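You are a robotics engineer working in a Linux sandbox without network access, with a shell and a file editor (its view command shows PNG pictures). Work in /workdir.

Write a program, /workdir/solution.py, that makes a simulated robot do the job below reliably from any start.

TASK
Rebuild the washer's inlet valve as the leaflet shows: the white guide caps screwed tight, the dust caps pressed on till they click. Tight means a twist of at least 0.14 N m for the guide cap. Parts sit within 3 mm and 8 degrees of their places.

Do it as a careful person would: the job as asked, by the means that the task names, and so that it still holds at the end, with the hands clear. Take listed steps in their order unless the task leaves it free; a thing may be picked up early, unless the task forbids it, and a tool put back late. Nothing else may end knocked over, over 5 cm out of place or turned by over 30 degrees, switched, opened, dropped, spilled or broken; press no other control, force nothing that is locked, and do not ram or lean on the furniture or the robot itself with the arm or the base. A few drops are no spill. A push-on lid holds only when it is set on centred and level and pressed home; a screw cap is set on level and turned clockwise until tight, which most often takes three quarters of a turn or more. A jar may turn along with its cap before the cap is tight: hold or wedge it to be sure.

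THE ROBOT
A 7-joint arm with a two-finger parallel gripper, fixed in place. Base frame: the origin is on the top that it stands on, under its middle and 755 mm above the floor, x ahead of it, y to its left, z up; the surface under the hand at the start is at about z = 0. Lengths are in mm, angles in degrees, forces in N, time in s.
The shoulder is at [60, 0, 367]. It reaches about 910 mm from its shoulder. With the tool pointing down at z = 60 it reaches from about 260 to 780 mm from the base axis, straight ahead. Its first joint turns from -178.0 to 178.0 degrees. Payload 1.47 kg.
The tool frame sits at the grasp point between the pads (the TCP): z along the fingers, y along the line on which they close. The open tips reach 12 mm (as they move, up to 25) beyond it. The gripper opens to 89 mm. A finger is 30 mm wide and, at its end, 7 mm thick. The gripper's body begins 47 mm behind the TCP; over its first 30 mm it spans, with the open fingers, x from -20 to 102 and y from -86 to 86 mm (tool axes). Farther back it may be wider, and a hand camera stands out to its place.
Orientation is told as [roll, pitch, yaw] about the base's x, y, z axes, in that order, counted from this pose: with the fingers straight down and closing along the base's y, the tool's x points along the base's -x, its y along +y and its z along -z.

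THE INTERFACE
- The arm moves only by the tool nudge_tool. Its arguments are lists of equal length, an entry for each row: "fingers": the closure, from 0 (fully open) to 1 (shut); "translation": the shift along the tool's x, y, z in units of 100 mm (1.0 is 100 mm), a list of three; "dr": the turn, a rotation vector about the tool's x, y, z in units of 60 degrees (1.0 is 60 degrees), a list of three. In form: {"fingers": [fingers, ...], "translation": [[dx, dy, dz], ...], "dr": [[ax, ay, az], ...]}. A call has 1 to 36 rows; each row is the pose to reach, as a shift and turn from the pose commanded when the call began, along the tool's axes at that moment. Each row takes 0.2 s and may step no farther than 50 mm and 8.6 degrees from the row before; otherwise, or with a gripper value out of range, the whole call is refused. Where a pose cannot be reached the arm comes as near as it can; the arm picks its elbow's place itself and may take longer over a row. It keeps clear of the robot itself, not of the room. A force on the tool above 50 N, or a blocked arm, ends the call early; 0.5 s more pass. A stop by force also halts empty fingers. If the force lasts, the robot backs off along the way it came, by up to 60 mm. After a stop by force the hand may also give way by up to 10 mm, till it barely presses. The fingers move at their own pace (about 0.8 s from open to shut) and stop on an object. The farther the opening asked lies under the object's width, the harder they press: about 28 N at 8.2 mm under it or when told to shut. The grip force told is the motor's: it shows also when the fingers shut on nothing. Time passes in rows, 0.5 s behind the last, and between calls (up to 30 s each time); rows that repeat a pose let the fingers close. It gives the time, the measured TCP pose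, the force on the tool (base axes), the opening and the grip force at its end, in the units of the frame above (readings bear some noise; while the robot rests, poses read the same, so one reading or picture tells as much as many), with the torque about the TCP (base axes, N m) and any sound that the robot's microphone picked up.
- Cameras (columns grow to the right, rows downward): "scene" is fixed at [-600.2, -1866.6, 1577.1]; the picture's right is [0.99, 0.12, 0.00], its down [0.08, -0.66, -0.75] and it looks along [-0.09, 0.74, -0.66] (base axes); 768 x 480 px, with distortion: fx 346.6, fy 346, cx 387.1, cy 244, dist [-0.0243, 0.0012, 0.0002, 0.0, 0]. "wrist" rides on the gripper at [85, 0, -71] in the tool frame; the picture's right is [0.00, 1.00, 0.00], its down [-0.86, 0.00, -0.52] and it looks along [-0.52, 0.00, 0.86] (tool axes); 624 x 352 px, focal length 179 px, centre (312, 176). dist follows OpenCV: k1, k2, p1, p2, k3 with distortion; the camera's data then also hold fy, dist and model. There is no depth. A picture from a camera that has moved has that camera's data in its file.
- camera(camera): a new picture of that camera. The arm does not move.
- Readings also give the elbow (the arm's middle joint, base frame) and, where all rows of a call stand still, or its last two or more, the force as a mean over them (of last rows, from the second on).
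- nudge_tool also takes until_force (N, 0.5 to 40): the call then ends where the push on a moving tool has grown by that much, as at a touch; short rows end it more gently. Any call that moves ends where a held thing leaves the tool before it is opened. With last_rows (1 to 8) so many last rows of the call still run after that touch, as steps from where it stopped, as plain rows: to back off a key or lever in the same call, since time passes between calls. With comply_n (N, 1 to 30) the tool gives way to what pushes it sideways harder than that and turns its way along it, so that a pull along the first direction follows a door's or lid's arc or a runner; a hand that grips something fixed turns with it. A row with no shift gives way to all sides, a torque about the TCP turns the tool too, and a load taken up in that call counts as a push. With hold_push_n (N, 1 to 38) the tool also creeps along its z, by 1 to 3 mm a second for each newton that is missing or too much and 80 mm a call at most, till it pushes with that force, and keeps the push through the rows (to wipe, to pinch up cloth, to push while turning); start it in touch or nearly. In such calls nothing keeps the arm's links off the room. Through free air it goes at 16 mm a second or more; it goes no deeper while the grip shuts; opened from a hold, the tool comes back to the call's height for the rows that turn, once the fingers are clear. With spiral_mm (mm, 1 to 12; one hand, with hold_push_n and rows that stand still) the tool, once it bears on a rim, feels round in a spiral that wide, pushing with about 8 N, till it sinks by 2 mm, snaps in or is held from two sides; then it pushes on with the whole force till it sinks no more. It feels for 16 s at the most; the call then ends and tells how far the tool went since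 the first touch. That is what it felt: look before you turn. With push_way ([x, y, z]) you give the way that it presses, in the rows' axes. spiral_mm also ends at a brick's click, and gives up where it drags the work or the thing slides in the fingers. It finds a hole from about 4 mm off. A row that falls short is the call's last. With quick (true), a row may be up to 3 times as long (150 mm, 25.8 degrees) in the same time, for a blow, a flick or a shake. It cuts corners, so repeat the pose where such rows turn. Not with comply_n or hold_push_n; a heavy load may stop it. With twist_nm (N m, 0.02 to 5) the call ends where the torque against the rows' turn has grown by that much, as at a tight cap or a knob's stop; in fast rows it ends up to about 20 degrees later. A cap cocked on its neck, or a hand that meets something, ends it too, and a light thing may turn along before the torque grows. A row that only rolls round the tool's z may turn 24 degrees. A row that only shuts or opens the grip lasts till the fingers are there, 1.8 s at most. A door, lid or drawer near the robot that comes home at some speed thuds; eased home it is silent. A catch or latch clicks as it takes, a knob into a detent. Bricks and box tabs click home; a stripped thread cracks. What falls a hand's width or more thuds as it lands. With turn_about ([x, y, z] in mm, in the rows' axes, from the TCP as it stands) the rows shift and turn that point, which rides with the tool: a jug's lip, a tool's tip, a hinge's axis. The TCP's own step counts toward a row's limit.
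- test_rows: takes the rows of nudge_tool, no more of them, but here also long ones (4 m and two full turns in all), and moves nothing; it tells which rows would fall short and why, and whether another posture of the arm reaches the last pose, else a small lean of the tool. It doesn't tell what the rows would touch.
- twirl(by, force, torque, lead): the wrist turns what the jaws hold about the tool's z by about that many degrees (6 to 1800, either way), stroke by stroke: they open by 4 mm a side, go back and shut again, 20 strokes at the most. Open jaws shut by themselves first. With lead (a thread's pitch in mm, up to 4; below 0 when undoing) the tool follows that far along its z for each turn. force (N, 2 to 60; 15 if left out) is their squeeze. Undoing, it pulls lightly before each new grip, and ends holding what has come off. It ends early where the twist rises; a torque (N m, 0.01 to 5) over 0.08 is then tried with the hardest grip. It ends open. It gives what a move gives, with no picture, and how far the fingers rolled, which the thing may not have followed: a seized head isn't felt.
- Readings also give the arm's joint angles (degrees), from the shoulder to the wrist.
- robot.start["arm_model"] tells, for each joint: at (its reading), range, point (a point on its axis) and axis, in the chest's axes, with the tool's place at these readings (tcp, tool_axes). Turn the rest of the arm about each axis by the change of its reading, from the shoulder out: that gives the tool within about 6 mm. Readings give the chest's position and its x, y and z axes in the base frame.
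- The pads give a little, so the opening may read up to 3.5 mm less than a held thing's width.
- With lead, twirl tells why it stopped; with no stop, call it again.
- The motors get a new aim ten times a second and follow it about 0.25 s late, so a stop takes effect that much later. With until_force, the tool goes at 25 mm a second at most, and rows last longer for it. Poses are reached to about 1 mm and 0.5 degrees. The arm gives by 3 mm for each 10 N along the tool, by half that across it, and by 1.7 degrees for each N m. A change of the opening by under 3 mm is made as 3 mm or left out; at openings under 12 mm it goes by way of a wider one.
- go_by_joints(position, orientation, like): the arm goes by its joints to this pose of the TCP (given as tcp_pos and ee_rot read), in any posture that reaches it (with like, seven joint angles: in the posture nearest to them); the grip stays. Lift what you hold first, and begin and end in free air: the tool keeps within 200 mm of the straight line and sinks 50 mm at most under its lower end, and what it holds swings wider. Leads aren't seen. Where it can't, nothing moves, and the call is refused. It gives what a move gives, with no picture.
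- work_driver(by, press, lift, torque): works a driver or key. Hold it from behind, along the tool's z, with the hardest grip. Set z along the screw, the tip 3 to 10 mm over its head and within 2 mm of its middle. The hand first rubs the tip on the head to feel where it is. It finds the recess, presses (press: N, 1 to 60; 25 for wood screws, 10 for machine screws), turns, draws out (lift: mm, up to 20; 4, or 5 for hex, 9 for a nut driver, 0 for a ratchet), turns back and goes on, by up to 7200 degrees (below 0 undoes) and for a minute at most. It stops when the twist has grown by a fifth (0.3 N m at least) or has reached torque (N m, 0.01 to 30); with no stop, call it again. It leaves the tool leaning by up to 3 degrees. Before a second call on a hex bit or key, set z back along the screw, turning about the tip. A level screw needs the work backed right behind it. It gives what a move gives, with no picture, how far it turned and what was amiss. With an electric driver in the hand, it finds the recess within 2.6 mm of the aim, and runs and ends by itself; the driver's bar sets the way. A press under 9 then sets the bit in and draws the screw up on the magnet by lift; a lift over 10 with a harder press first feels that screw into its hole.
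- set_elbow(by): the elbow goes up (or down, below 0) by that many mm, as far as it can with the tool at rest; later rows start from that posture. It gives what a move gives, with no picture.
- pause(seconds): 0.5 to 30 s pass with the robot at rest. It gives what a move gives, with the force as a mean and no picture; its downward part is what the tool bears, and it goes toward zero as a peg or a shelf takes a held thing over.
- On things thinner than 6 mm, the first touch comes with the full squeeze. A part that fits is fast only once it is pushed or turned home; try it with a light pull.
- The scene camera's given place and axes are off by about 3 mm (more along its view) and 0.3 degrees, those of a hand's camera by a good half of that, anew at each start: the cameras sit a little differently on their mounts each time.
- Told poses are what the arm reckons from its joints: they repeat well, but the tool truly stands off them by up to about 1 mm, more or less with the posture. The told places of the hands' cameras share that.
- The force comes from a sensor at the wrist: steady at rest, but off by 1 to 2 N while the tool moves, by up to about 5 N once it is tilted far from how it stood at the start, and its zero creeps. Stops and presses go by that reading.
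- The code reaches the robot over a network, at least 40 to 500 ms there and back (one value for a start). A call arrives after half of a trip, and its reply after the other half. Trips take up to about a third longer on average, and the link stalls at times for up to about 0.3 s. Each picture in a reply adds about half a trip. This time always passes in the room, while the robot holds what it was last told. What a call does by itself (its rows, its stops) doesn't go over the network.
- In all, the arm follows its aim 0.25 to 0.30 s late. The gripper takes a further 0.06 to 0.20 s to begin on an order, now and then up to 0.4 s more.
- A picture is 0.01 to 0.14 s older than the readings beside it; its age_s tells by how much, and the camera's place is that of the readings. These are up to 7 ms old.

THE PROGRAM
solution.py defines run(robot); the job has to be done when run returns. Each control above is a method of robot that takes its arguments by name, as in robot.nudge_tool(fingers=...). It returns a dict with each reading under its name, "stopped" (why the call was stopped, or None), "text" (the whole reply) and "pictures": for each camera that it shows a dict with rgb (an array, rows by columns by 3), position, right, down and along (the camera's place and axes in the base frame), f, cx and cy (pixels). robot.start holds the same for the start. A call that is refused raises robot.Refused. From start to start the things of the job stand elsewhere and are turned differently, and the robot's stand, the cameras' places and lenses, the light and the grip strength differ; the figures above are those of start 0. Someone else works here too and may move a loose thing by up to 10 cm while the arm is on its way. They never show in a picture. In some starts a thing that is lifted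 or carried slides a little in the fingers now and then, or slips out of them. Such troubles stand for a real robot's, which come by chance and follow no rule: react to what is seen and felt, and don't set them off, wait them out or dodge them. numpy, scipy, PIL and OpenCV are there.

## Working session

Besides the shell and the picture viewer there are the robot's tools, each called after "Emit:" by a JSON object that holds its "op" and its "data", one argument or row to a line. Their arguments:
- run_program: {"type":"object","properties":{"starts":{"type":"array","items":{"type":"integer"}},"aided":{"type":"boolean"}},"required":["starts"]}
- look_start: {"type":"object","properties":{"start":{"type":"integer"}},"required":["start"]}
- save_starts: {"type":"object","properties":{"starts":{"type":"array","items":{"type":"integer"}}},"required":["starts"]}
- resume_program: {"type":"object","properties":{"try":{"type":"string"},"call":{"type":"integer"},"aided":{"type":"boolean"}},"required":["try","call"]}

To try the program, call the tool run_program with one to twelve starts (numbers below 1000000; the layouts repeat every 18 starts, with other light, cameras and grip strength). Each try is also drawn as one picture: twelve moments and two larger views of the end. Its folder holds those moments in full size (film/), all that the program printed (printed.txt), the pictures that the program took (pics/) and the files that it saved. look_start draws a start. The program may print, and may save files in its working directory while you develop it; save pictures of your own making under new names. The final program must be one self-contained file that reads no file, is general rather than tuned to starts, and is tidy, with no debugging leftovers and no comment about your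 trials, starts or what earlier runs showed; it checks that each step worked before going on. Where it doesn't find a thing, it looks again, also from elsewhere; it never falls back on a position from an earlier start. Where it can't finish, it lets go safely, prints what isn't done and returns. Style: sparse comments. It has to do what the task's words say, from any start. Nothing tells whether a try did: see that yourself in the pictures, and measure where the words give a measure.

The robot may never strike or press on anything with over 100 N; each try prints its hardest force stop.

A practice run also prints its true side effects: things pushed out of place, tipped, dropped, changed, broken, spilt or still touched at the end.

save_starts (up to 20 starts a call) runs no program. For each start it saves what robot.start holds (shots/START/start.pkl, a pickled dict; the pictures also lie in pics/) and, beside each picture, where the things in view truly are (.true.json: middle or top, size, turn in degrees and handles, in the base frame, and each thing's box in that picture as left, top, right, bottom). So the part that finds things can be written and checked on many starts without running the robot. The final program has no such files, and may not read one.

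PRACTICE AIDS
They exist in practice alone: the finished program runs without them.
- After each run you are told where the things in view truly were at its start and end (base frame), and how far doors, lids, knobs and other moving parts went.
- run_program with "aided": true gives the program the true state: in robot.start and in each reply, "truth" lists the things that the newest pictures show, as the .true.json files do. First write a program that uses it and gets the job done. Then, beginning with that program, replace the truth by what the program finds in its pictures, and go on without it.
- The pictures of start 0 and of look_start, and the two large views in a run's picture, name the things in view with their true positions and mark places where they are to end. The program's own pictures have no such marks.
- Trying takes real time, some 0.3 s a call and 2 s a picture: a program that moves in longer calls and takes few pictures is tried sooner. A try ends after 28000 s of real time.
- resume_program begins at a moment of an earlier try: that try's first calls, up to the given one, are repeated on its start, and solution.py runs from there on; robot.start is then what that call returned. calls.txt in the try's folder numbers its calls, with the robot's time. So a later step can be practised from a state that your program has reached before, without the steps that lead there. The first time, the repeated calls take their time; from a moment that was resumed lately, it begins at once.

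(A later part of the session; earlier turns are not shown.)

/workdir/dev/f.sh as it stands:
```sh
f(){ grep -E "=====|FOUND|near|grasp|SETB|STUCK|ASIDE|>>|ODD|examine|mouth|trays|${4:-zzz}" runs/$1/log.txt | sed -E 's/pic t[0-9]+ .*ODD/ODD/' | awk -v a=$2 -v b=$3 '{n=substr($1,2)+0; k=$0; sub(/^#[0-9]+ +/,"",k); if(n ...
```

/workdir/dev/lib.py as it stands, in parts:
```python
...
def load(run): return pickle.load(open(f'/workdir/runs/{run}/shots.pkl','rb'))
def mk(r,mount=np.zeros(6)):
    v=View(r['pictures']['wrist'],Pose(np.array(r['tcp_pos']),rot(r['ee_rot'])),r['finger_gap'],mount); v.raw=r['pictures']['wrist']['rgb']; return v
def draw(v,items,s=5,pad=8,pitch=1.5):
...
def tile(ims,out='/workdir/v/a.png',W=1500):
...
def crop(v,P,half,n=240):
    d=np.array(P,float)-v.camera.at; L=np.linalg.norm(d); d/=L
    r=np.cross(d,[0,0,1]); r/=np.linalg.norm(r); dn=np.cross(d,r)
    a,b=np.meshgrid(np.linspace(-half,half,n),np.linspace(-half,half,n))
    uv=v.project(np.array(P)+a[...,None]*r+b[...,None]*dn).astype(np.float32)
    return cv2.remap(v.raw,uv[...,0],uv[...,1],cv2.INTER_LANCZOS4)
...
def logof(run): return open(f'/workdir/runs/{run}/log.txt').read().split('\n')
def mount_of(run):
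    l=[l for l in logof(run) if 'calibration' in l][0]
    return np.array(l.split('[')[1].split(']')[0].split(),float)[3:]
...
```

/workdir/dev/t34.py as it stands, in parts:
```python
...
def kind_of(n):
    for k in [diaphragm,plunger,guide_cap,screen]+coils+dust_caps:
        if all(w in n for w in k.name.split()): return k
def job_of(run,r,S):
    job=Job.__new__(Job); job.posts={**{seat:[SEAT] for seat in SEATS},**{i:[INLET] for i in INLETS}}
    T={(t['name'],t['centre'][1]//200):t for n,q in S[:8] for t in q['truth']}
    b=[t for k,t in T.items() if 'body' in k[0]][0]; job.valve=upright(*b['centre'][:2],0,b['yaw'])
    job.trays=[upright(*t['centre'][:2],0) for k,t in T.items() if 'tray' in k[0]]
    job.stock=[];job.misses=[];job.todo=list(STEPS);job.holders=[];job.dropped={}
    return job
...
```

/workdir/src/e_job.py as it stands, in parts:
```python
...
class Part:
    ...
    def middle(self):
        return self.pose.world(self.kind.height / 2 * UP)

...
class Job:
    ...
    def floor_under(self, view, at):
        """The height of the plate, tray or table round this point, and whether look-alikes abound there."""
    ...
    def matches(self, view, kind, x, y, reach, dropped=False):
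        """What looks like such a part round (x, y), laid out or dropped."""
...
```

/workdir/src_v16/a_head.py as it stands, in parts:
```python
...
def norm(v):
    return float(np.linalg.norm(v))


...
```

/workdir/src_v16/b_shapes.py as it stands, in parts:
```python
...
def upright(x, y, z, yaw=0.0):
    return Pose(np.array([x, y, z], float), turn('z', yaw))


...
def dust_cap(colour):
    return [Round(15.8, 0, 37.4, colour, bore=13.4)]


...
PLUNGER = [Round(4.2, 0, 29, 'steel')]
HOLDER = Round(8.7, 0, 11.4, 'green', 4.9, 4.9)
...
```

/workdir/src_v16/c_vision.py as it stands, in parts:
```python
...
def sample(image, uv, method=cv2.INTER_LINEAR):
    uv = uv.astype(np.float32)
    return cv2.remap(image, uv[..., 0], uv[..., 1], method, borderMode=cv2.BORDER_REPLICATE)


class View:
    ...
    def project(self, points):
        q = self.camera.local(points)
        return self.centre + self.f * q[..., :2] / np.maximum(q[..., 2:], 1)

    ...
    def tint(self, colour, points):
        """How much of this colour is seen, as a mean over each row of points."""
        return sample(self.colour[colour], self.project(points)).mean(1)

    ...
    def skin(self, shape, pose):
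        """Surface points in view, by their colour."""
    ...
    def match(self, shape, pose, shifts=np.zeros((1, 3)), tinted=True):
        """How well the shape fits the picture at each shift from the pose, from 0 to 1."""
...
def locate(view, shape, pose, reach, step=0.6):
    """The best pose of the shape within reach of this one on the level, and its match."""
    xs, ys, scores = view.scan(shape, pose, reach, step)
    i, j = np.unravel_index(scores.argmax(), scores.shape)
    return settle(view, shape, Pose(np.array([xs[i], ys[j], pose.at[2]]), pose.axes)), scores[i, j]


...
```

```bash
cd /workdir && . dev/f.sh; grep -E "stock" runs/017_start39/log.txt | awk '{n=substr($1,2)+0; if (n>205&&n<245) print}' | cut -c1-330; f 017_start39 420 800 | grep -v "None$" | head -70
```

```text
#219 stock plunger 358 88 0.61; screen 447 127 0.61;
#223 stock guide cap 350 -7 1.13; guide cap 350 64 1.10; plunger 290 58 0.95; guide cap 350 -76 0.90; plunger 275 -76 0.84; plunger 367 8 0.56; plunger 290 -5 0.87;
#227 stock guide cap 351 63 1.13; guide cap 351 -6 1.09; diaphragm 229 60 1.02; guide cap 349 -76 0.98; diaphragm 229 -6 0.96; plunger 291 59 0.98; diaphragm 229 -72 0.89; plunger 291 -6 0.86; plunger 193 -122 0.51 T90; plunger 367 8 0.56;
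#231 stock
#235 stock diaphragm 230 59 1.06; diaphragm 230 -7 0.97; diaphragm 230 -71 0.96; plunger 290 58 0.99; plunger 290 -5 0.84; plunger 273 -76 0.60; plunger 290 -71 0.55;
#238 stock guide cap 350 -78 1.12;
#241 stock
#244 stock screen 301 -387 0.51;
#423    ODD [[blue dust cap [446 118 20] -17 0]]
#442    ODD [[inlet screen [336 -571 14] 109 90] [blue dust cap [446 118 20] -17 0]]
#445 examine screen [333.24 -572.67 13.90] 0.85 90 -> [[339.40 -580.10 13.90] 0.54 90]
#460    ODD [[inlet screen [336 -571 14] 109 90]]
#515 STUCK no screen is in sight
#517 ===== yellow coil
#525 examine yellow coil [343.81 -660.64 18.95] 1.09 0 -> [[343.81 -660.64 18.95] 1.50 0]
#528 near yellow coil 0.79 [343.70 -661.08 5] -90
#533 near yellow coil 0.63 [343.07 -660.94 5] -90
#550    ODD [[yellow solenoid coil [356 -568 21] 63 90] [inlet screen [312 -533 14] -132 90] [blue dust cap [446 118 20] -17 0]]
#553 examine yellow coil [354.88 -567.82 20.60] 1.01 90 -> [[354.67 -567.85 20.60] 0.91 90]
#553 FOUND [354.67 -567.84 20.60] [-0.89 0.45 0] 0.91
#557 grasp 1.64 [0 15 153.19] 45.20 [18.23 -0 22.19] blue coil
#560 near blue coil 0.84 [344.36 -530.45 5] -90
#561 grasp 0 [0 0 180] 45 [0 0 34.56] yellow coil
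#565 near blue coil 0.62 [343.54 -530.42 5] -90
#568 SETBACK the fingers met something beside it
#575    ODD [[yellow solenoid coil [357 -564 20] -117 90] [inlet screen [312 -533 14] -132 90] [blue dust cap [446 118 20] -17 0]]
#578 examine yellow coil [356.68 -564.15 20.60] 0.98 90 -> [[356.38 -564.06 20.60] 0.93 90]
#578 FOUND [356.40 -564.08 20.60] [-0.90 0.45 0] 0.93
#580 grasp 1.64 [0 15 153.53] 45.20 [18.23 -0 22.19] red coil
#583 near red coil 0.79 [342.75 -600.92 5] -90
#584 grasp 0 [0 0 -177] 45 [0 0 34.56] yellow coil
#588 near red coil 0.56 [342.52 -600.54 5] -87
#591 SETBACK the fingers met something beside it
#598    ODD [[yellow solenoid coil [358 -564 20] -117 90] [inlet screen [312 -533 14] -132 90] [blue dust cap [446 118 20] -17 0]]
#601 examine yellow coil [356.67 -564.21 20.60] 1.01 90 -> [[356.72 -564.16 20.60] 0.92 90]
#601 FOUND [356.61 -564.07 20.60] [-0.88 0.47 0] 0.92
#605 grasp 2.20 [0 0 152.18] 45.20 [17 -0 17.55] blue coil
#608 near blue coil 0.83 [344.35 -530.43 5] -90
#613 near blue coil 0.63 [343.67 -530.62 5] -90
#616 SETBACK the fingers met something beside it
#626 examine yellow coil [356.85 -564.27 20.60] 1.02 90 -> [[356.51 -563.96 20.60] 0.95 90]
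#626 FOUND [356.53 -563.97 20.60] [-0.89 0.46 0] 0.95
#631 near yellow coil 0.51 [368.13 -570.12 20.60] 144.73
#634 SETBACK the fingers met something beside it
#652    ODD [[yellow solenoid coil [356 -568 21] 63 90] [blue dust cap [446 118 20] -17 0]]
#693 examine yellow coil [355.17 -567.80 20.60] 1 90 -> [[354.68 -567.83 20.60] 0.95 90]
#693 FOUND [354.64 -567.81 20.60] [-0.89 0.45 0] 0.95
#697 grasp 1.64 [0 15 153.26] 45.20 [18.23 0 22.19] blue coil
#700 near blue coil 0.84 [344.15 -529.76 5] -90
#701 grasp 0 [0 0 -179] 45 [0 0 34.56] yellow coil
#705 near blue coil 0.66 [343.59 -530.13 5] -89
#708 SETBACK the fingers met something beside it
#718 examine yellow coil [357.03 -564.29 20.60] 1.09 90 -> [[356.59 -564.19 20.60] 0.95 90]
#718 FOUND [356.60 -564.18 20.60] [-0.89 0.45 0] 0.95
#720 grasp 1.64 [0 15 153.26] 45.20 [18.23 -0 22.19] red coil
#723 near red coil 0.77 [343.16 -600.57 5] -90
#724 grasp 0 [0 0 -178] 45 [0 0 34.56] yellow coil
#728 near red coil 0.55 [342.66 -600.51 5] -88
#731 SETBACK the fingers met something beside it
#738    ODD [[yellow solenoid coil [356 -568 21] 62 90] [inlet screen [312 -533 14] -132 90] [blue dust cap [446 118 20] -17 0]]
#741 examine yellow coil [354.96 -567.90 20.60] 1.02 90 -> [[355.07 -568.27 20.60] 0.94 90]
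#741 FOUND [355.04 -568.28 20.60] [-0.88 0.48 0] 0.94
#745 grasp 1.64 [0 15 151.63] 45.20 [18.23 -0 22.19] blue coil
#748 near blue coil 0.83 [343.96 -529.66 5] -90
#753 near blue coil 0.65 [343.23 -529.82 5] -90
#756 SETBACK the fingers met something beside it
```

```bash
cd /workdir && . dev/f.sh; f 017_start40 40 600 | grep -v "> None$" | head -130
```

```text
#42 near plunger 0.36 [240.68 -19.63 5] -90
#59    ODD [[steel plunger [231 -72 4] -75 90]]
#66 examine plunger [229.58 -70.52 4.20] 0.76 90 -> [[231.07 -71.96 4.20] 0.89 90]
#66 FOUND [231.14 -71.96 4.20] [0.96 0.27 0] 0.89
#66 SETBACK it is out of reach
#83 examine plunger [232.55 -70.19 4.20] 0.76 90 -> [[230.78 -71.75 4.20] 0.90 90]
#83 FOUND [230.74 -71.78 4.20] [0.97 0.25 0] 0.90
#83 SETBACK it is out of reach
#99 examine plunger [233.72 -71.70 4.20] 0.76 90 -> [[230.65 -72 4.20] 0.81 90]
#99 FOUND [230.64 -71.98 4.20] [0.96 0.27 0] 0.81
#99 SETBACK it is out of reach
#115 examine plunger [233.03 -69.83 4.20] 0.77 90 -> [[230.90 -72 4.20] 0.89 90]
#115 FOUND [230.90 -72 4.20] [0.96 0.28 0] 0.89
#115 SETBACK it is out of reach
#132 examine plunger [204.40 -67.36 9.20] 0.51 90 -> [[221.39 -75.10 14.50] 1.08 0]
#132 FOUND [221.57 -75.09 14.50] [0 0 1] 1.08
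#133 grasp -4.70 [0 -10.06 105] 23 [2.79 -0 40.54] None
#138 near plunger 0 [211.24 -85.65 0] 0
#138 SETBACK it is not where it was seen
#170 examine plunger [407.49 -49.43 4.20] 0.73 90 -> [[407.81 -42.81 4.20] 0.93 90]
#170 FOUND [407.81 -42.82 4.20] [1 0.02 0] 0.93
#170 SETBACK it is out of reach
#210 examine plunger [240.01 -19.93 19.50] 0.54 0 -> [[240.01 -20.93 19.50] 2.13 0]
#210 FOUND [240 -20.64 19.50] [0 0 1] 2.13
#211 grasp -3.64 [0 0 180] 23 [0 0 40.78] None
#215 near plunger 0.17 [240.39 -19.88 5] -90
#219 SETBACK the fingers did not get hold of it
#221 ===== blue dust cap
#231 examine blue dust cap [179.77 -510.43 23.70] 1.03 0 -> [[179.77 -510.43 23.70] 1.17 0]
#231 mouth 1.01 True
#232 grasp -5 [0 0 180] 46 [0 0 43.50] None
#236 near blue dust cap 0.01 [176.58 -500.57 5] -90
#236 SETBACK first it is not where it was seen
#238 ===== diaphragm
#249 examine diaphragm [179.51 109.63 12.85] 1.03 0 -> [[179.51 110.63 12.85] 1.30 0]
#250 grasp -5 [0 -12.23 180] 28 [2.01 0 34.21] None
#254 near diaphragm 0.74 [179.12 110.86 5] -90
#276 examine diaphragm [275.51 -2.87 12.85] 0.93 0 -> [[276.51 -2.87 12.85] 1.16 0]
#276 FOUND [276.71 -2.57 12.85] [0 0 1] 1.16
#277 grasp 0.06 [0 -4.66 -165] 28 [0.77 -0 34.40] guide cap
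#278 grasp -4.94 [0 -1.28 165] 52 [0.29 -0 37.02] None
#282 near guide cap 0.59 [299.63 -24.40 5] -90
#288 ASIDE [396.01 85.13 0] [0 -1 180] 0.36 -0.38
#298 SETBACK a guide cap was in its way
#304    ODD [[steel plunger [231 -72 4] -75 90] [guide cap [397 84 30] -75 0]]
#307 examine diaphragm [277.01 -2.87 12.85] 1.03 0 -> [[277.01 -2.87 12.85] 1.19 0]
#307 FOUND [276.36 -2.63 12.85] [0 0 1] 1.19
#308 grasp -4.82 [0 -4.71 -135] 28 [0.78 0 34.40] None
#312 near diaphragm 0.74 [276.68 -2.31 5] -90
#318    ODD [[guide cap [397 84 30] -75 0]]
#328 ===== screen
#335 examine screen [236.77 -579.43 15.65] 0.88 0 -> [[235.77 -580.43 15.65] 0.79 0]
#336 grasp -5 [0 0 90] 17 [0 0 38.46] None
#340 near screen 0.55 [236.96 -579.81 5] -90.06
#360 examine screen [261.13 -500.89 11.95] 0.90 117 -> [[263.13 -503.89 15.65] 0.90 0]
#360 FOUND [263.20 -503.05 15.65] [0 0 1] 0.90
#361 grasp -4.92 [0 0 180] 17 [0 0 38.46] None
#365 near screen 0.57 [263.46 -503.10 5] -13.23
#381 ===== red coil
#388 examine red coil [296.77 -544.93 18.95] 1.15 0 -> [[296.77 -543.93 18.95] 1.43 0]
#391 near red coil 0.75 [297.27 -544.32 5] -90
#392 grasp -5 [0 0 180] 45 [0 0 34.56] None
#396 near red coil 0.59 [296.26 -544.35 5] -90
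#405 >> heard: thud [278.40 -427.50 119.90] [283.10 -424.80 120]
#413    ODD [[red solenoid coil [377 -391 17] 173 90] [guide cap [397 84 30] -75 0]]
#417    ODD [[red solenoid coil [377 -391 17] 173 90] [steel plunger [231 -72 4] -75 90] [guide cap [397 84 30] -75 0]]
#423 examine red coil [378.39 -390.33 15.60] 0.54 90 -> [[377.53 -390.16 15.60] 0.87 90]
#423 FOUND [377.53 -390.17 15.60] [0.12 0.99 0] 0.87
#424 SETBACK it is out of reach
#433 examine red coil [378.07 -390 15.60] 0.55 90 -> [[377.65 -390.10 15.60] 0.87 90]
#433 FOUND [377.63 -390.15 15.60] [0.12 0.99 0] 0.87
#434 SETBACK it is out of reach
#451 examine red coil [378.21 -390.22 15.60] 0.55 90 -> [[377.74 -390.12 15.60] 0.89 90]
#451 FOUND [377.74 -390.16 15.60] [0.11 0.99 0] 0.89
#452 SETBACK it is out of reach
#469 examine red coil [378.25 -390.24 15.60] 0.58 90 -> [[377.65 -390.10 15.60] 0.91 90]
#469 FOUND [377.65 -390.11 15.60] [0.12 0.99 0] 0.91
#470 SETBACK it is out of reach
#547 examine red coil [378.43 -390.22 15.60] 0.57 90 -> [[377.72 -390.03 15.60] 0.92 90]
#547 FOUND [377.72 -390 15.60] [0.12 0.99 0] 0.92
#548 SETBACK it is out of reach
#557 examine red coil [378.22 -390.07 15.60] 0.54 90 -> [[377.80 -390.15 15.60] 0.90 90]
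#557 FOUND [377.80 -390.15 15.60] [0.12 0.99 0] 0.90
#558 SETBACK it is out of reach
#567 examine red coil [378.31 -390.19 15.60] 0.54 90 -> [[377.71 -390.14 15.60] 0.91 90]
#567 FOUND [377.72 -390.14 15.60] [0.12 0.99 0] 0.91
#568 SETBACK it is out of reach
```

```bash
cd /workdir && . dev/f.sh; f 017_start41 60 600 | grep -v "> None$" | awk '/=====/{p=($0~/diaph|guide/)} p' | head -90
```

```text
#208 ===== diaphragm
#212    ODD [[blue dust cap [449 175 20] 9 0]]
#215 examine diaphragm [230.47 111.28 12.85] 1.06 0 -> [[230.47 111.28 12.85] 1.29 0]
#216 grasp -5 [0 -6.49 180] 28 [1.07 0 34.37] None
#220 near diaphragm 0.71 [231.06 111.30 5] -90
#224 >> stopped in row 3: the held thing left the tool [233.80 111.30 39.20] [233.90 111.30 39.50]
#237    ODD [[valve diaphragm [218 86 14] -152 105] [blue dust cap [449 175 20] 9 0]]
#240 examine diaphragm [219.56 85.63 13.69] 0.59 104 -> [[219.23 85.62 13.69] 0.71 104]
#240 FOUND [219.23 85.61 13.69] [0.09 -0.97 -0.24] 0.71
#243 grasp -2.79 [8.94 3.75 95.71] 34 [-18.50 0.99 18.02] None
#247 near diaphragm 0.44 [218.54 93.19 15.59] 94.51
#253    ODD [[valve diaphragm [220 88 36] -156 99] [blue dust cap [449 175 20] 9 0]]
#254 ASIDE [446.97 48.28 0] [-0 60 90] 47.61 6.53
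#268    ODD [[valve diaphragm [448 58 8] 119 0] [blue dust cap [449 176 20] 9 0]]
#271 examine diaphragm [447.83 60.11 7.85] 1.12 0 -> [[448.87 60.08 7.85] 1.22 0]
#271 FOUND [448.62 59.61 7.85] [0 0 1] 1.22
#272 grasp -5 [0 0 180] 28 [0 0 34.43] None
#276 near diaphragm 0.74 [448.33 59.56 0] -90
#280 >> stopped in row 3: the held thing left the tool [448.20 59.60 34] [448.20 59.50 34.40]
#282    ODD [[blue dust cap [449 176 20] 9 0]]
#345 ===== guide cap
#349    ODD [[valve diaphragm [448 59 8] 119 0] [blue dust cap [449 176 20] 9 0]]
#352 examine guide cap [350.47 117.28 35] 1.15 0 -> [[351.47 116.28 35] 1.27 0]
#353 grasp -5 [0 0 180] 52 [0 0 37.02] None
#357 near guide cap 0.62 [350.84 116.62 5] -90
#374    ODD [[valve diaphragm [448 59 8] 119 0] [guide cap [327 -63 20] 174 120] [blue dust cap [449 176 20] 9 0]]
#377    ODD [[guide cap [327 -63 20] 174 120] [blue dust cap [449 176 20] 9 0]]
#377 examine guide cap [328.58 -65.87 17.36] 0.82 112 -> [[328.66 -64.62 17.36] 0.69 112]
#377 FOUND [328.67 -64.61 17.36] [0.33 -0.87 -0.37] 0.69
#378 grasp -2.92 [0 0 110.54] 52.40 [-15.76 0 14.62] None
#381 SETBACK the hand met something
#388    ODD [[valve diaphragm [448 59 8] 119 0] [guide cap [326 -63 20] 174 120] [blue dust cap [449 176 20] 9 0]]
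#391    ODD [[guide cap [326 -63 20] 174 120] [blue dust cap [449 176 20] 9 0]]
#391 examine guide cap [327.41 -66.01 17.36] 0.66 112 -> [[327.21 -65 17.36] 0.79 112]
#391 FOUND [327.16 -65.04 17.36] [0.32 -0.87 -0.37] 0.79
#392 grasp -2.02 [0 0 110] 46.40 [-15.76 0 14.62] None
#396 near guide cap 0.46 [315.65 -33.29 28.60] 109.94
#399 SETBACK the fingers met something beside it
#409 examine guide cap [324.15 -69.22 17.36] 0.62 112 -> [[327.31 -65.25 17.36] 0.85 112]
#409 FOUND [327.29 -65.36 17.36] [0.31 -0.87 -0.37] 0.85
#410 grasp -1.75 [0 0 109.77] 52.40 [-15.76 -0 10.62] None
#413 SETBACK the hand met something
#421    ODD [[valve diaphragm [448 59 8] 119 0] [guide cap [325 -63 20] 174 120] [blue dust cap [449 176 20] 9 0]]
#424    ODD [[guide cap [325 -63 20] 174 120] [blue dust cap [449 176 20] 9 0]]
#424 examine guide cap [323.06 -68.67 17.36] 0.70 112 -> [[326.87 -64.48 17.36] 0.84 112]
#424 FOUND [326.91 -64.49 17.36] [0.32 -0.87 -0.37] 0.84
#425 grasp -1.32 [0 0 -70.11] 52.40 [15.76 -0 14.62] None
#428 SETBACK the hand met something
#454 examine guide cap [335 -33.45 22.36] 0.57 112 -> [[351.10 -25.58 38.82] 0.81 17]
#454 FOUND [351.08 -25.54 38.82] [-0.28 -0.08 0.96] 0.81
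#455 grasp -2.86 [-17 -0.10 105.01] 46 [0 -0 37.02] None
#460 near guide cap 0.23 [358.89 -25.07 10.14] -141.04
#460 SETBACK it is not where it was seen
#485 examine guide cap [335.31 -33.47 22.36] 0.56 112 -> [[350.93 -25.39 38.82] 0.81 17]
#485 FOUND [350.91 -25.36 38.82] [-0.28 -0.09 0.96] 0.81
#486 grasp -3.12 [11.39 12.70 -118.73] 46 [-0 -0 37.02] None
#490 near guide cap 0.29 [361.43 -18.67 10.14] -160.86
#490 SETBACK it is not where it was seen
#511 examine guide cap [335.89 -33.72 22.36] 0.56 112 -> [[351.30 -25.97 38.82] 0.79 17]
#511 FOUND [351.28 -25.93 38.82] [-0.27 -0.10 0.96] 0.79
#512 grasp -4.64 [15.97 5.92 -89.17] 52 [0 -0 37.02] None
#516 near guide cap 0.19 [357.70 -16.56 10.14] -142.59
#516 SETBACK it is not where it was seen
```

```bash
cd /workdir && . dev/f.sh; f 017_start42 40 800 | grep -v "> None$" | awk '/=====/{p=($0!~/diaph|dust/)} p||NR<5' | head -120; f 017_start42 40 260 | grep -v "> None$" | head -50
```

```text
#40 near plunger 0.36 [290.69 -20.10 5] -90
#57    ODD [[steel plunger [309 -111 5] -5 90]]
#97 examine plunger [289.10 -20.35 19.50] 0.54 0 -> [[290.10 -20.35 19.50] 1.84 0]
#97 FOUND [290.42 -20.34 19.50] [0 0 1] 1.84
#369 ===== screen
#376 examine screen [285.06 -579.85 15.65] 0.92 0 -> [[285.06 -579.85 15.65] 1.14 0]
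#377 grasp -5 [0 0 90] 17 [0 0 38.46] None
#381 near screen 0.54 [285.17 -580.19 5] -89.42
#401 examine screen [310.56 -464.35 15.65] 0.98 0 -> [[310.56 -464.35 15.65] 1.13 0]
#401 FOUND [310.27 -464.43 15.65] [0 0 1] 1.13
#402 grasp -5 [0 0 150] 17 [0 0 38.46] None
#406 near screen 0.51 [310.35 -464.61 5] -30.94
#422 ===== yellow coil
#429 examine yellow coil [345.06 -611.35 18.95] 1.04 0 -> [[346.06 -610.35 18.95] 1.60 0]
#432 near yellow coil 0.80 [345.32 -610.34 5] -90
#433 grasp -5 [0 0 179] 45 [0 0 34.56] None
#437 near yellow coil 0.62 [344.55 -610.18 5] -91
#454    ODD [[yellow solenoid coil [328 -452 24] -135 76] [blue dust cap [440 165 20] -165 0]]
#457 examine yellow coil [326.67 -454.19 20.60] 0.65 90 -> [[327.78 -455.59 20.60] 0.83 90]
#457 FOUND [327.76 -455.61 20.60] [-0.56 0.83 0] 0.83
#461 grasp 2.20 [0 0 123.78] 45.20 [17 0 17.55] screen
#462 grasp 0.72 [0 0 -30] 17 [0 0 38.46] yellow coil
#467 near screen 0.41 [308.44 -465.70 5] -32.98
#471 SETBACK the fingers met something beside it
#480    ODD [[yellow solenoid coil [332 -445 26] -136 71] [blue dust cap [440 165 20] -165 0]]
#483 examine yellow coil [330.29 -445.83 20.60] 0.55 90 -> [[333.09 -449.59 20.60] 0.77 90]
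#483 FOUND [333.08 -449.60 20.60] [-0.51 0.86 0] 0.77
#487 grasp 2.20 [0 0 120.84] 45.20 [17 -0 17.55] screen
#488 grasp 0.90 [0 0 150] 11 [0 0 38.46] yellow coil
#492 near screen 0.46 [307.44 -466.23 5] -32.78
#496    ODD [[yellow solenoid coil [336 -445 26] -135 67] [blue dust cap [440 165 20] -165 0]]
#499 ASIDE [443.60 87.01 0] [0 0 180] 0.20 -0.97
#510 SETBACK a screen was in its way
#542    ODD [[yellow solenoid coil [336 -445 26] -135 67] [steel plunger [452 91 4] -44 90] [inlet screen [431 106 9] 57 90] [blue dust cap [440 165 20] -165 0]]
#586 examine yellow coil [335.13 -451.47 20.60] 0.51 90 -> [[337.37 -450.38 20.60] 0.72 90]
#586 FOUND [337.34 -450.37 20.60] [-0.49 0.87 0] 0.72
#590 grasp 2.85 [0 0 119.55] 45.20 [17 -0 17.55] screen
#591 grasp 4.14 [0 0 31.72] 31.80 [-15.15 0 14.37] yellow coil
#595    ODD [[yellow solenoid coil [336 -445 26] -135 67] [inlet screen [431 106 9] 57 90] [blue dust cap [440 165 20] -165 0]]
#595 near screen 0.05 [324.39 -449.29 16.79] -36.54
#595 SETBACK it is not where it was seen
#605 examine yellow coil [337.34 -450.37 20.60] 0.72 90 -> [[337.20 -450.64 20.60] 0.71 90]
#605 FOUND [337.21 -450.69 20.60] [-0.50 0.87 0] 0.71
#609 grasp 2.85 [0 0 119.71] 45.20 [17 0 17.55] screen
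#610 grasp 4.40 [0 -15 31.72] 31.80 [-16.37 0 22.40] yellow coil
#614 near screen 0.04 [341.19 -458.75 16.79] -60.24
#614 SETBACK it is not where it was seen
#683 examine yellow coil [335.22 -441.07 20.60] 0.52 90 -> [[337.32 -451.04 20.60] 0.87 90]
#683 FOUND [337.33 -451.04 20.60] [-0.49 0.87 0] 0.87
#687 grasp 2.77 [0 0 119.47] 45.20 [17 0 17.55] screen
#688 grasp 4.14 [0 0 31.72] 31.80 [-15.15 0 14.37] yellow coil
#692 near screen 0.05 [331.49 -452.48 16.79] -76.06
#692 SETBACK it is not where it was seen
#702 examine yellow coil [337.33 -451.04 20.60] 0.87 90 -> [[337.46 -450.57 20.60] 0.69 90]
#702 FOUND [337.45 -450.59 20.60] [-0.49 0.87 0] 0.69
#706 grasp 2.85 [0 0 119.35] 45.20 [17 0 17.55] screen
#707 grasp 4.40 [0 -15 31.72] 31.80 [-16.37 0 22.40] yellow coil
#711 near screen 0.04 [332.31 -461.70 16.79] -48.45
#711 SETBACK it is not where it was seen
#721 examine yellow coil [337.45 -450.59 20.60] 0.69 90 -> [[337.15 -450.58 20.60] 0.72 90]
#721 FOUND [337.15 -450.61 20.60] [-0.49 0.87 0] 0.72
#723 grasp -0.39 [0 15 119.47] 39.20 [17.20 -0 26.05] None
#727 near yellow coil 0.39 [343.79 -461.92 20.60] 119.65
#730    ODD [[yellow solenoid coil [335 -446 25] -134 69] [blue dust cap [440 165 20] -165 0]]
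#733    ODD [[yellow solenoid coil [334 -445 47] -135 70] [blue dust cap [440 165 20] -165 0]]
#40 near plunger 0.36 [290.69 -20.10 5] -90
#57    ODD [[steel plunger [309 -111 5] -5 90]]
#97 examine plunger [289.10 -20.35 19.50] 0.54 0 -> [[290.10 -20.35 19.50] 1.84 0]
#97 FOUND [290.42 -20.34 19.50] [0 0 1] 1.84
#98 grasp -4.34 [0 0 180] 23 [0 0 40.78] None
#102 near plunger 0.14 [290.58 -20.13 5] -90
#102 SETBACK it is not where it was seen
#128 examine plunger [304.88 -118.50 4.20] 1.08 90 -> [[310.32 -110.95 4.20] 1.21 90]
#128 FOUND [310.33 -110.94 4.20] [0.10 0.99 0] 1.21
#129 grasp -3.80 [0 0 -96.02] 22.40 [-17 0 21.76] None
#133    ODD [[steel plunger [404 -115 5] 175 90]]
#133 near plunger 0.06 [295.74 -133.54 4.20] 70.21
#133 SETBACK it is not where it was seen
#142 examine plunger [404.81 -115.08 4.20] 1.10 90 -> [[403.05 -114.94 4.20] 0.96 90]
#142 FOUND [403.06 -114.94 4.20] [0.11 0.99 0] 0.96
#143 SETBACK it is out of reach
#152 examine plunger [403.32 -114.75 4.20] 1.01 90 -> [[403.24 -114.92 4.20] 1.08 90]
#152 FOUND [403.25 -114.92 4.20] [0.11 0.99 0] 1.08
#153 SETBACK it is out of reach
#162 examine plunger [404.65 -115.57 4.20] 1.07 90 -> [[403.79 -114.97 4.20] 1.06 90]
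#162 FOUND [403.82 -114.98 4.20] [0.17 0.99 0] 1.06
#163 SETBACK it is out of reach
#175 examine plunger [404.73 -115.10 4.20] 1.17 90 -> [[404.03 -115.02 4.20] 1.05 90]
#175 FOUND [404.04 -115.01 4.20] [-0 1 0] 1.05
#176 grasp 0.65 [0 0 0.07] 37 [-11 -14.50 21.67] None
#181 near plunger 0.54 [405.21 -130.29 4.20] 85.30
#187    ODD [[steel plunger [404 -116 26] 175 90]]
#189 ASIDE [443.60 87.01 0] [0 0 135] 90.10 4.25
#203    ODD [[steel plunger [445 85 4] -46 90]]
#206 examine plunger [444.09 85.88 4.20] 1.07 90 -> [[444.45 84.14 4.20] 0.78 90]
#206 FOUND [444.46 84.12 4.20] [0.63 0.78 0] 0.78
#207 grasp -4.17 [0 -15 -128.98] 22.40 [-16.19 -0 30.01] None
#211 near plunger 0.33 [437.75 75.56 4.20] 45.68
#216 SETBACK it slipped out of the fingers
#218 ===== blue dust cap
#226 examine blue dust cap [228.06 -509.35 23.70] 1.10 0 -> [[228.06 -510.35 23.70] 1.15 0]
#226 mouth 1.02 True
#227 grasp -5 [0 0 180] 46 [0 0 43.50] None
#231 near blue dust cap 0.70 [227.58 -510.44 5] -90
#248    ODD [[blue dust cap [148 -384 16] -95 90]]
#258 examine blue dust cap [147.19 -384.80 15.80] 0.87 90 -> [[146.97 -384.64 15.80] 0.86 90]
#259 grasp -4.40 [0 0 174.66] 45.60 [-17 -0 17.53] None
```

```bash
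cd /workdir && grep -H "left the tool\|slipped" runs/01[0-7]_*/log.txt | cut -c1-200; sed -n '/^#32[0-9] /p;/^#33[0-4] /p' runs/017_start39/log.txt | cut -c1-250;  sed -n '/^#22[0-9] /p' runs/017_start41/log.txt | cut -c1-250; sed -n '/^#3\(6[0-9]\|7[0-9]\) /p' runs/017_start37/log.txt | cut -c1-250
```

```text
runs/010_start15/log.txt:#67 >> stopped in row 3: the held thing left the tool; the commanded pose is now the measured one [236.20 -4.50 39.20] [236.10 -4.80 38.60]
runs/010_start17/log.txt:#67 >> stopped in row 3: the held thing left the tool; the commanded pose is now the measured one [234.00 -4.40 38.80] [234.10 -4.50 39.10]
runs/010_start18/log.txt:#111 >> stopped in row 3: the held thing left the tool; the commanded pose is now the measured one [186.70 -18.90 38.40] [187.00 -18.90 38.80]
runs/010_start2/log.txt:#70 >> stopped in row 3: the held thing left the tool; the commanded pose is now the measured one [186.80 29.20 38.80] [187.30 29.40 38.10]
runs/010_start9/log.txt:#106 >> stopped in row 3: the held thing left the tool; the commanded pose is now the measured one [286.40 -34.40 39.20] [286.30 -33.90 39.40]
runs/011_start9/log.txt:#39 >> stopped in row 3: the held thing left the tool; the commanded pose is now the measured one [234.30 59.40 39.30] [234.20 59.20 39.70]
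runs/011_start9/log.txt:#91 >> stopped in row 3: the held thing left the tool; the commanded pose is now the measured one [233.90 -5.60 39.00] [233.80 -5.50 39.30]
runs/012_start19/log.txt:#66 >> stopped in row 3: the held thing left the tool; the commanded pose is now the measured one [185.40 -16.70 38.60] [185.30 -16.70 38.80]
runs/012_start19/log.txt:#712 >> stopped in row 5: the held thing left the tool; the commanded pose is now the measured one [177.10 -509.90 151.90] [229.60 -384.30 151.10]
runs/012_start19/log.txt:#712 SETBACK it slipped out of the fingers
runs/012_start25/log.txt:#93 >> stopped in row 3: the held thing left the tool; the commanded pose is now the measured one [185.60 -67.50 38.20] [185.40 -67.30 38.30]
runs/012_start26/log.txt:#217 SETBACK it slipped out of the fingers
runs/014_start19/log.txt:#68 >> stopped in row 3: the held thing left the tool; the commanded pose is now the measured one [185.60 41.30 38.00] [185.70 41.40 38.30]
runs/014_start20/log.txt:#729 SETBACK it slipped out of the fingers
runs/014_start20/log.txt:#775 >> stopped in row 4: the held thing left the tool; the commanded pose is now the measured one [177.90 -528.90 70.60] [177.70 -529.10 138.60]
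runs/014_start20/log.txt:#775 SETBACK it slipped out of the fingers
runs/014_start31/log.txt:#97 >> stopped in row 3: the held thing left the tool; the commanded pose is now the measured one [185.40 -73.30 39.00] [185.40 -73.30 38.00]
runs/014_start32/log.txt:#39 >> stopped in row 3: the held thing left the tool; the commanded pose is now the measured one [233.60 59.20 39.50] [233.40 59.30 38.60]
runs/014_start33/log.txt:#711 SETBACK it slipped out of the fingers
runs/014_start35/log.txt:#71 >> stopped in row 10: the held thing left the tool; the commanded pose is now the measured one [289.60 -6.30 113.00] [257.40 -276.00 112.40]
runs/014_start35/log.txt:#71 SETBACK it slipped out of the fingers
runs/015_start38/log.txt:#220 >> stopped in row 11: the held thing left the tool; the commanded pose is now the measured one [246.40 -499.90 160.60] [306.60 -205.90 159.20]
runs/015_start38/log.txt:#220 SETBACK it slipped out of the fingers
runs/017_start37/log.txt:#372 >> stopped in row 3: the held thing left the tool; the commanded pose is now the measured one [311.60 -23.40 44.20] [313.30 -25.20 63.10]
runs/017_start37/log.txt:#372 SETBACK it slipped out of the fingers
runs/017_start39/log.txt:#332 SETBACK first it slipped out of the fingers
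runs/017_start41/log.txt:#224 >> stopped in row 3: the held thing left the tool; the commanded pose is now the measured one [233.80 111.30 39.20] [233.90 111.30 39.50]
runs/017_start41/log.txt:#280 >> stopped in row 3: the held thing left the tool; the commanded pose is now the measured one [448.20 59.60 34.00] [448.20 59.50 34.40]
runs/017_start42/log.txt:#216 SETBACK it slipped out of the fingers
#322    pic t734 [229.40 144.90 120.00] gap 88.70 J [25 -19 23 178 20 21 118] [valve diaphragm [230.00 60.00 13.00] -90.00 0 5.00] [[[281.00 -284.00] -91.00]] ODD [[blue dust cap [446.00 118.00 20.00] -17.00 0]]
#322 examine diaphragm [229.35 60.03 12.85] 1.04 0.00 -> [[229.35 59.03 12.85] 1.29 0.00]
#323 reaches [233.86 59.30 39.06] [0.00 -9.85 180.00] every row is in reach
#323 grasp -5.00 [0.00 -9.85 180.00] 28 [1.62 0.00 34.29] None
#327    pic t744 [234.20 59.20 74.00] gap 27.60 J [29 -3 -11 177 10 16 9] [valve diaphragm [230.00 60.00 13.00] -90.00 0 5.00] [[[281.00 -284.00] -91.00]] ODD [[blue dust cap [446.00 118.00 20.00] -17.00 0]]
#327 near diaphragm 0.73 [229.29 58.79 5.00] -90.00
#330    pic t748 [233.50 58.90 39.20] gap 27.60 J [29 12 0 172 46 7 -17] [valve diaphragm [230.00 60.00 13.00] -90.00 0 5.00] [[[281.00 -284.00] -91.00]] ODD [[blue dust cap [446.00 118.00 20.00] -17.00 0]]
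#330 between 0.66 [0.46 0.09 0.00]
#332 SETBACK first it slipped out of the fingers
#334 ===== screen
#220    pic t427 [233.10 111.10 74.10] gap 28.10 J [12 -1 24 176 22 12 14] [valve diaphragm [230.00 110.00 13.00] -90.00 0 5.00] [[[300.00 -236.00] -86.00]] ODD [[blue dust cap [449.00 175.00 20.00] 9.00 0]]
#220 near diaphragm 0.71 [231.06 111.30 5.00] -90.00
#223    pic t432 [233.80 111.30 39.20] gap 28.10 J [16 13 17 173 15 -1 18] [valve diaphragm [230.00 110.00 13.00] -90.00 0 5.00] [[[300.00 -236.00] -86.00]] ODD [[blue dust cap [449.00 175.00 20.00] 9.00 0]]
#223 between 0.60 [-0.51 0.06 0.00]
#224 >> stopped in row 3: the held thing left the tool; the commanded pose is now the measured one [233.80 111.30 39.20] [233.90 111.30 39.50]
#361    pic t632 [312.70 -109.30 119.80] gap 89.00 J [6 -9 -33 168 -14 20 -104] [guide cap [312.00 -26.00 22.00] -132.00 111 -7.00] [[[239.00 -225.00] -97.00]] ODD [[guide cap [312.00 -26.00 22.00] -132.00 111] [guide cap [396.00 88.00 30.00] -90.00 
#361 examine guide cap [312.33 -24.81 22.36] 0.86 112.00 -> [[312.59 -25.34 22.36] 1.09 112.00]
#361 FOUND [312.61 -25.35 22.36] [0.71 -0.60 -0.37] 1.09
#362 reaches [312.61 -25.35 40.11] [0.00 0.00 49.88] would fall short: row 2, 3 (row 2: joint 7 at its end (1 is at the shoulder); short by 2.0 mm and 7.0 degrees; another posture of the arm reaches the last pose)
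#363 reaches [312.61 -25.35 40.11] [0.00 0.00 -130.12] every row is in reach
#363 grasp -0.58 [0.00 0.00 -130.12] 74 [0.00 -27.82 6.51] None
#367    pic t640 [312.40 -25.40 83.60] gap 73.90 J [9 1 -14 172 0 8 -55] [guide cap [312.00 -26.00 22.00] -132.00 111 -7.00] [[[239.00 -225.00] -97.00]] ODD [[guide cap [312.00 -26.00 22.00] -132.00 111] [guide cap [396.00 88.00 30.00] -90.00 0] [red
#367 near guide cap 0.50 [291.59 -7.03 33.60] 140.00
#370    pic t643 [313.10 -24.80 39.70] gap 73.90 J [-5 16 4 169 15 -4 -66] [guide cap [312.00 -26.00 22.00] -132.00 111 -7.00] [[[239.00 -225.00] -97.00]] ODD [[guide cap [312.00 -26.00 22.00] -132.00 111] [guide cap [396.00 88.00 30.00] -90.00 0] [r
#370 between 0.51 [-0.08 0.07 0.00]
#372 >> stopped in row 3: the held thing left the tool; the commanded pose is now the measured one [311.60 -23.40 44.20] [313.30 -25.20 63.10]
#372 SETBACK it slipped out of the fingers
#379    pic t654 [361.30 55.30 149.80] gap 89.00 J [11 -9 0 162 0 28 10] [guide cap [396.00 88.00 30.00] -90.00 0 0.00] [[[239.00 -225.00] -97.00]] ODD [[guide cap [323.00 -28.00 23.00] -129.00 90] [guide cap [396.00 88.00 30.00] -90.00 0] [red dust 
#379 stock guide cap 301 46 1.10; guide cap 396 89 1.07; diaphragm 234 133 0.90; plunger 241 -20 0.98; guide cap 324 -27 0.78 T90; plunger 243 109 0.80; plunger 272 -36 0.62;
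```

```bash
cd /workdir && grep -E "^#(374|388|406) stock" runs/017_start41/log.txt | cut -c1-300; sed -n '/^#37[7-9] /p;/^#38[01] /p' runs/017_start41/log.txt | cut -c1-250; cat > dev/t37.py <<'E'
exec(open('/workdir/dev/t34.py').read().split("if __name__")[0])
ims=[]
for run,n,word,reach in (('017_start39',219,'blue dust',20),('017_start39',375,'screen',14),('017_start39',364,'screen',20),('017_start41',374,'guide',20),('017_start41',377,'guide',14),('017_start39',75,'plunger',14),('017_start42',211,'plunger',14)):
    S=load(run); r=dict(S)[n]; v=mk(r,mount_of(run)); job=job_of(run,r,S)
    t=max([t for t in r['truth'] if word in t['name']],key=lambda t:t['tilt']-0.01*norm(np.array(t['centre'])-r['tcp_pos'])); k=kind_of(t['name'])
    v.in_the_way.append((job.valve_shape,job.valve))
    F=sorted([p for d in (0,1) for p in job.matches(v,k,*t['centre'][:2],reach,d)],key=lambda p:-p.score)
    print(run,n,word,t['centre'],t['tilt'],t['yaw'],r['tcp_pos'],[(round(float(p.score),2),round(p.pose.tilt),p.middle.round()) for p in F[:3]], job.floor_under(v,np.array(t['centre'],float)))
    if F: p=F[0]; ims.append(draw(v,[(p.shape,p.pose)],300,25))
    else: ims.append(crop(v,t['centre'],45,300))
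    if n in (219,374): ims.append(v.raw[::-1,::-1])
tile(ims,W=1400)
E
python dev/t37.py
```

```text
#374 stock guide cap 350 45 1.07; diaphragm 230 -19 0.98; diaphragm 230 45 0.97; guide cap 353 -24 0.93; plunger 290 -19 1.04; guide cap 329 -66 0.82 T112; plunger 292 110 0.75; plunger 284 27 0.63; plunger 292 47 0.57; plunger 197 -69 0.53 T90; plunger 366 62 0.53; diaphragm 357 -7 0.55 T180;
#388 stock guide cap 350 45 1.06; diaphragm 230 -19 1.00; diaphragm 230 45 0.99; plunger 292 -19 1.03; guide cap 353 -24 0.90; guide cap 327 -66 0.66 T112; plunger 292 111 0.71; plunger 283 27 0.58; plunger 292 47 0.53; plunger 366 62 0.53; diaphragm 357 -7 0.55 T180;
#406 stock guide cap 350 45 1.06; diaphragm 230 -19 0.98; diaphragm 230 45 0.98; plunger 292 -19 1.10; guide cap 353 -24 0.85; guide cap 324 -69 0.62 T112; plunger 292 110 0.78; plunger 284 29 0.70; plunger 292 47 0.53; plunger 366 62 0.53; diaphragm 357 -7 0.55 T180;
#377    pic t775 [328.50 -150.60 119.80] gap 88.70 J [-12 -2 -17 162 -2 20 -118] [guide cap [327.00 -63.00 20.00] 174.00 120 -18.00] [[[300.00 -236.00] -86.00]] ODD [[guide cap [327.00 -63.00 20.00] 174.00 120] [blue dust cap [449.00 176.00 20.00] 9.
#377 examine guide cap [328.58 -65.87 17.36] 0.82 112.00 -> [[328.66 -64.62 17.36] 0.69 112.00]
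#377 FOUND [328.67 -64.61 17.36] [0.33 -0.87 -0.37] 0.69
#378 reaches [324.44 -53.33 43.21] [0.00 0.00 110.54] every row is in reach
#378 grasp -2.92 [0.00 0.00 110.54] 52.40 [-15.76 0.00 14.62] None
#381 SETBACK the hand met something
017_start39 219 blue dust [446.0, 118.0, 20.0] 0 -17.0 [410.7, 203.3, 150.0] [(0.53, 0, array([446., 117.,  19.]))] (0, False)
017_start39 375 screen [336.0, -571.0, 14.0] 90 109.0 [247.3, -574.7, 119.9] [(0.66, 90, array([ 340., -579.,   14.]))] (np.int64(5), False)
017_start39 364 screen [336.0, -571.0, 14.0] 90 109.0 [310.2, -596.3, 150.8] [(0.63, 90, array([ 342., -578.,   14.])), (0.52, 0, array([ 340., -571.,   16.]))] (np.int64(5), False)
017_start41 374 guide [327.0, -63.0, 20.0] 120 174.0 [311.8, 48.0, 150.1] [(0.66, 112, array([330., -63.,  22.]))] (np.int64(5), False)
017_start41 377 guide [327.0, -63.0, 20.0] 120 174.0 [328.5, -150.6, 119.8] [(0.73, 112, array([328., -65.,  22.])), (0.51, 17, array([325., -54.,  39.])), (0.51, 0, array([323., -53.,  35.]))] (np.int64(5), False)
017_start39 75 plunger [275.0, -75.0, 20.0] 0 -75.0 [274.2, -75.5, 81.3] [(0.5, 0, array([273., -76.,  20.]))] (np.int64(5), False)
017_start42 211 plunger [445.0, 85.0, 4.0] 90 -46.0 [450.5, 91.4, 63.7] [(0.65, 90, array([446.,  87.,   4.]))] (0, False)
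```

View /workdir/v/a.png

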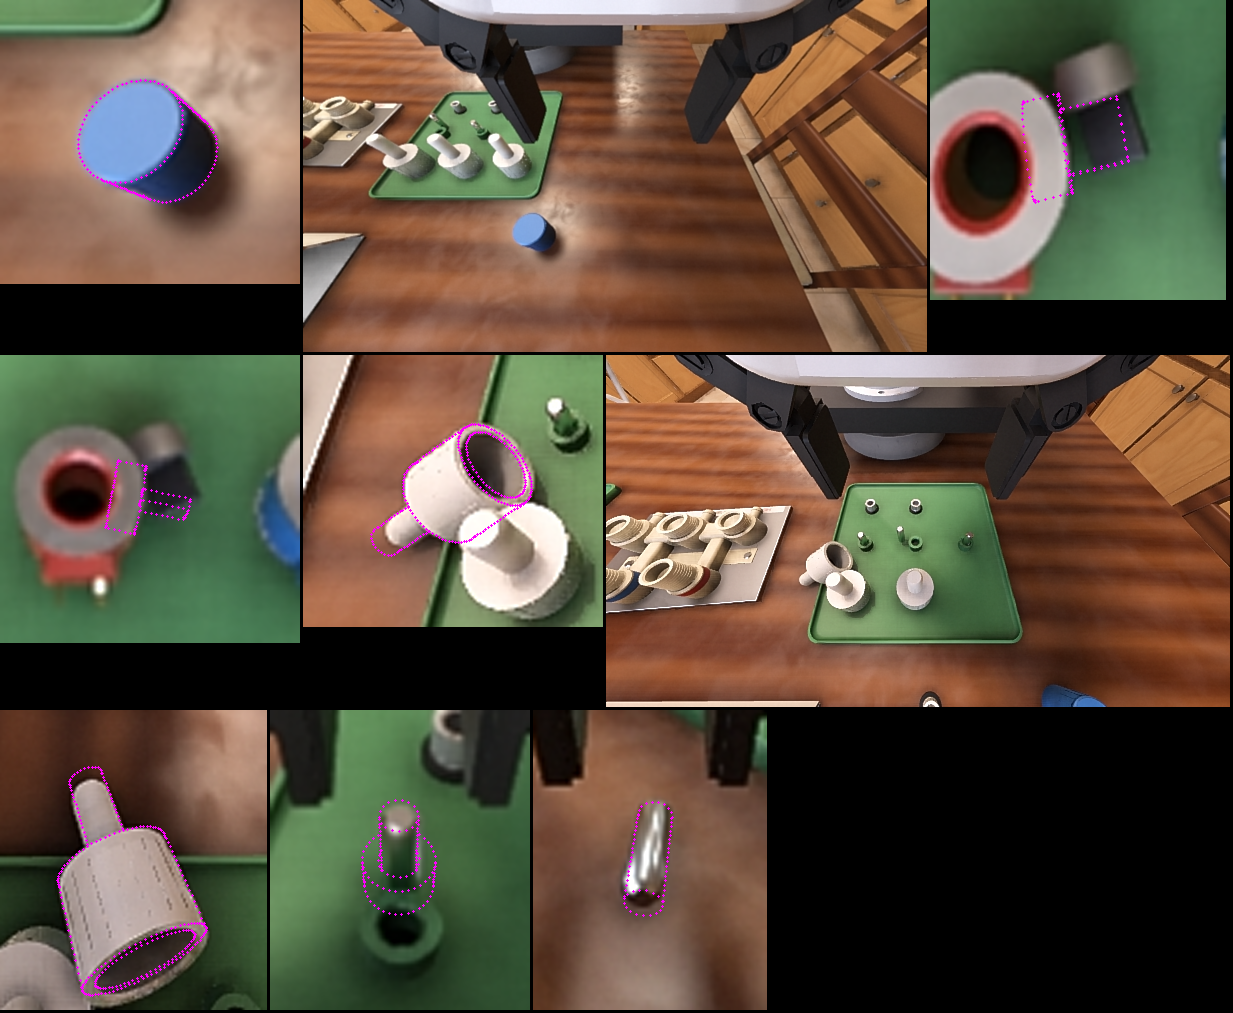

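```bash
cd /workdir && cat runs/01[0-46]_*/printed.txt | grep "^Trying" | sort | uniq -c | sort -rn; cat > /tmp/t.py <<'E'
exec(open('/workdir/dev/t34.py').read().split("if __name__")[0])
run='017_start39'; S=dict(load(run)); m=mount_of(run)
v=mk(S[219],m); p,s=locate(v,dust_cap('blue'),upright(446,118,0),5); print(s,v.match(dust_cap('blue'),p,tinted=False),[(c,v.tint(c,q[None])) for c,q in v.skin(dust_cap('blue'),p)])
for c,q in v.skin(dust_cap('blue'),p): print(sample(v.rgb,v.project(q)[None])[0][::4].round())
p5,s=locate(v,dust_cap('blue'),upright(446,118,5),8); print(s)
for n in (75,113,94,132):
    v=mk(S[n],m); x,y=S[n]['tcp_pos'][:2]
    print(n,[(round(locate(v,sh,upright(x,y,5),8)[1],2)) for sh in (PLUNGER,PLUNGER+[HOLDER])])
ims=[]
for run in ('017_start37','017_start38','017_start39','017_start40','017_start41','017_start42'):
    S=dict(load(run)); m=mount_of(run)
    for l in logof(run):
        if 'examine plunger' in l and l.endswith(' 0.00]'):
            n=int(l.split()[0][1:]); at=np.array(l.split('-> [[')[1].split(']')[0].split(),float); v=mk(S[n],m)
            d=min(norm(np.array(t['centre'])-at) for t in S[n]['truth'] if 'plunger' in t['name'])
            im=crop(v,at,18,130); cv2.putText(im,'%s %.0f'%(l.split()[-2],d),(2,12),0,.45,(255,0,255)); ims.append(im)
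tile(ims,W=1400)
E
python /tmp/t.py
```

```text
     13 Trying the red dust cap again: it had to be stood up.
     12 Trying the blue coil again: it is not where it was seen.
      7 Trying the diaphragm again: the fingers met something beside it.
      7 Trying the diaphragm again: it is not where it was seen.
      6 Trying the plunger again: it is not where it was seen.
      5 Trying the diaphragm again: it is out of reach.
      4 Trying the blue dust cap again: it slipped out of the fingers.
      3 Trying the plunger again: the hand met something.
      2 Trying the red dust cap again: it would not go in.
      2 Trying the red dust cap again: it slipped out of the fingers.
      1 Trying the screen again: it slipped out of the fingers.
      1 Trying the screen again: it is not where it was seen.
      1 Trying the red coil again: it is not where it was seen.
      1 Trying the plunger again: it is not between the fingers.
      1 Trying the guide cap again: it slipped out of the fingers.
      1 Trying the diaphragm again: it slipped out of the fingers.
      1 Trying the diaphragm again: it is not between the fingers.
0.3416776291641062 [0.73] [('blue', array([0.41], dtype=float32))]
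[[127. 166. 225.]
 [131. 168. 225.]
 [129. 168. 227.]
 [ 28.  41.  75.]
 [ 23.  32.  55.]
 [ 23.  28.  42.]]
0.3520202069456577
75 [np.float64(0.3), np.float64(0.17)]
113 [np.float64(0.26), np.float64(0.12)]
94 [np.float64(0.05), np.float64(0.13)]
132 [np.float64(0.04), np.float64(0.18)]
```

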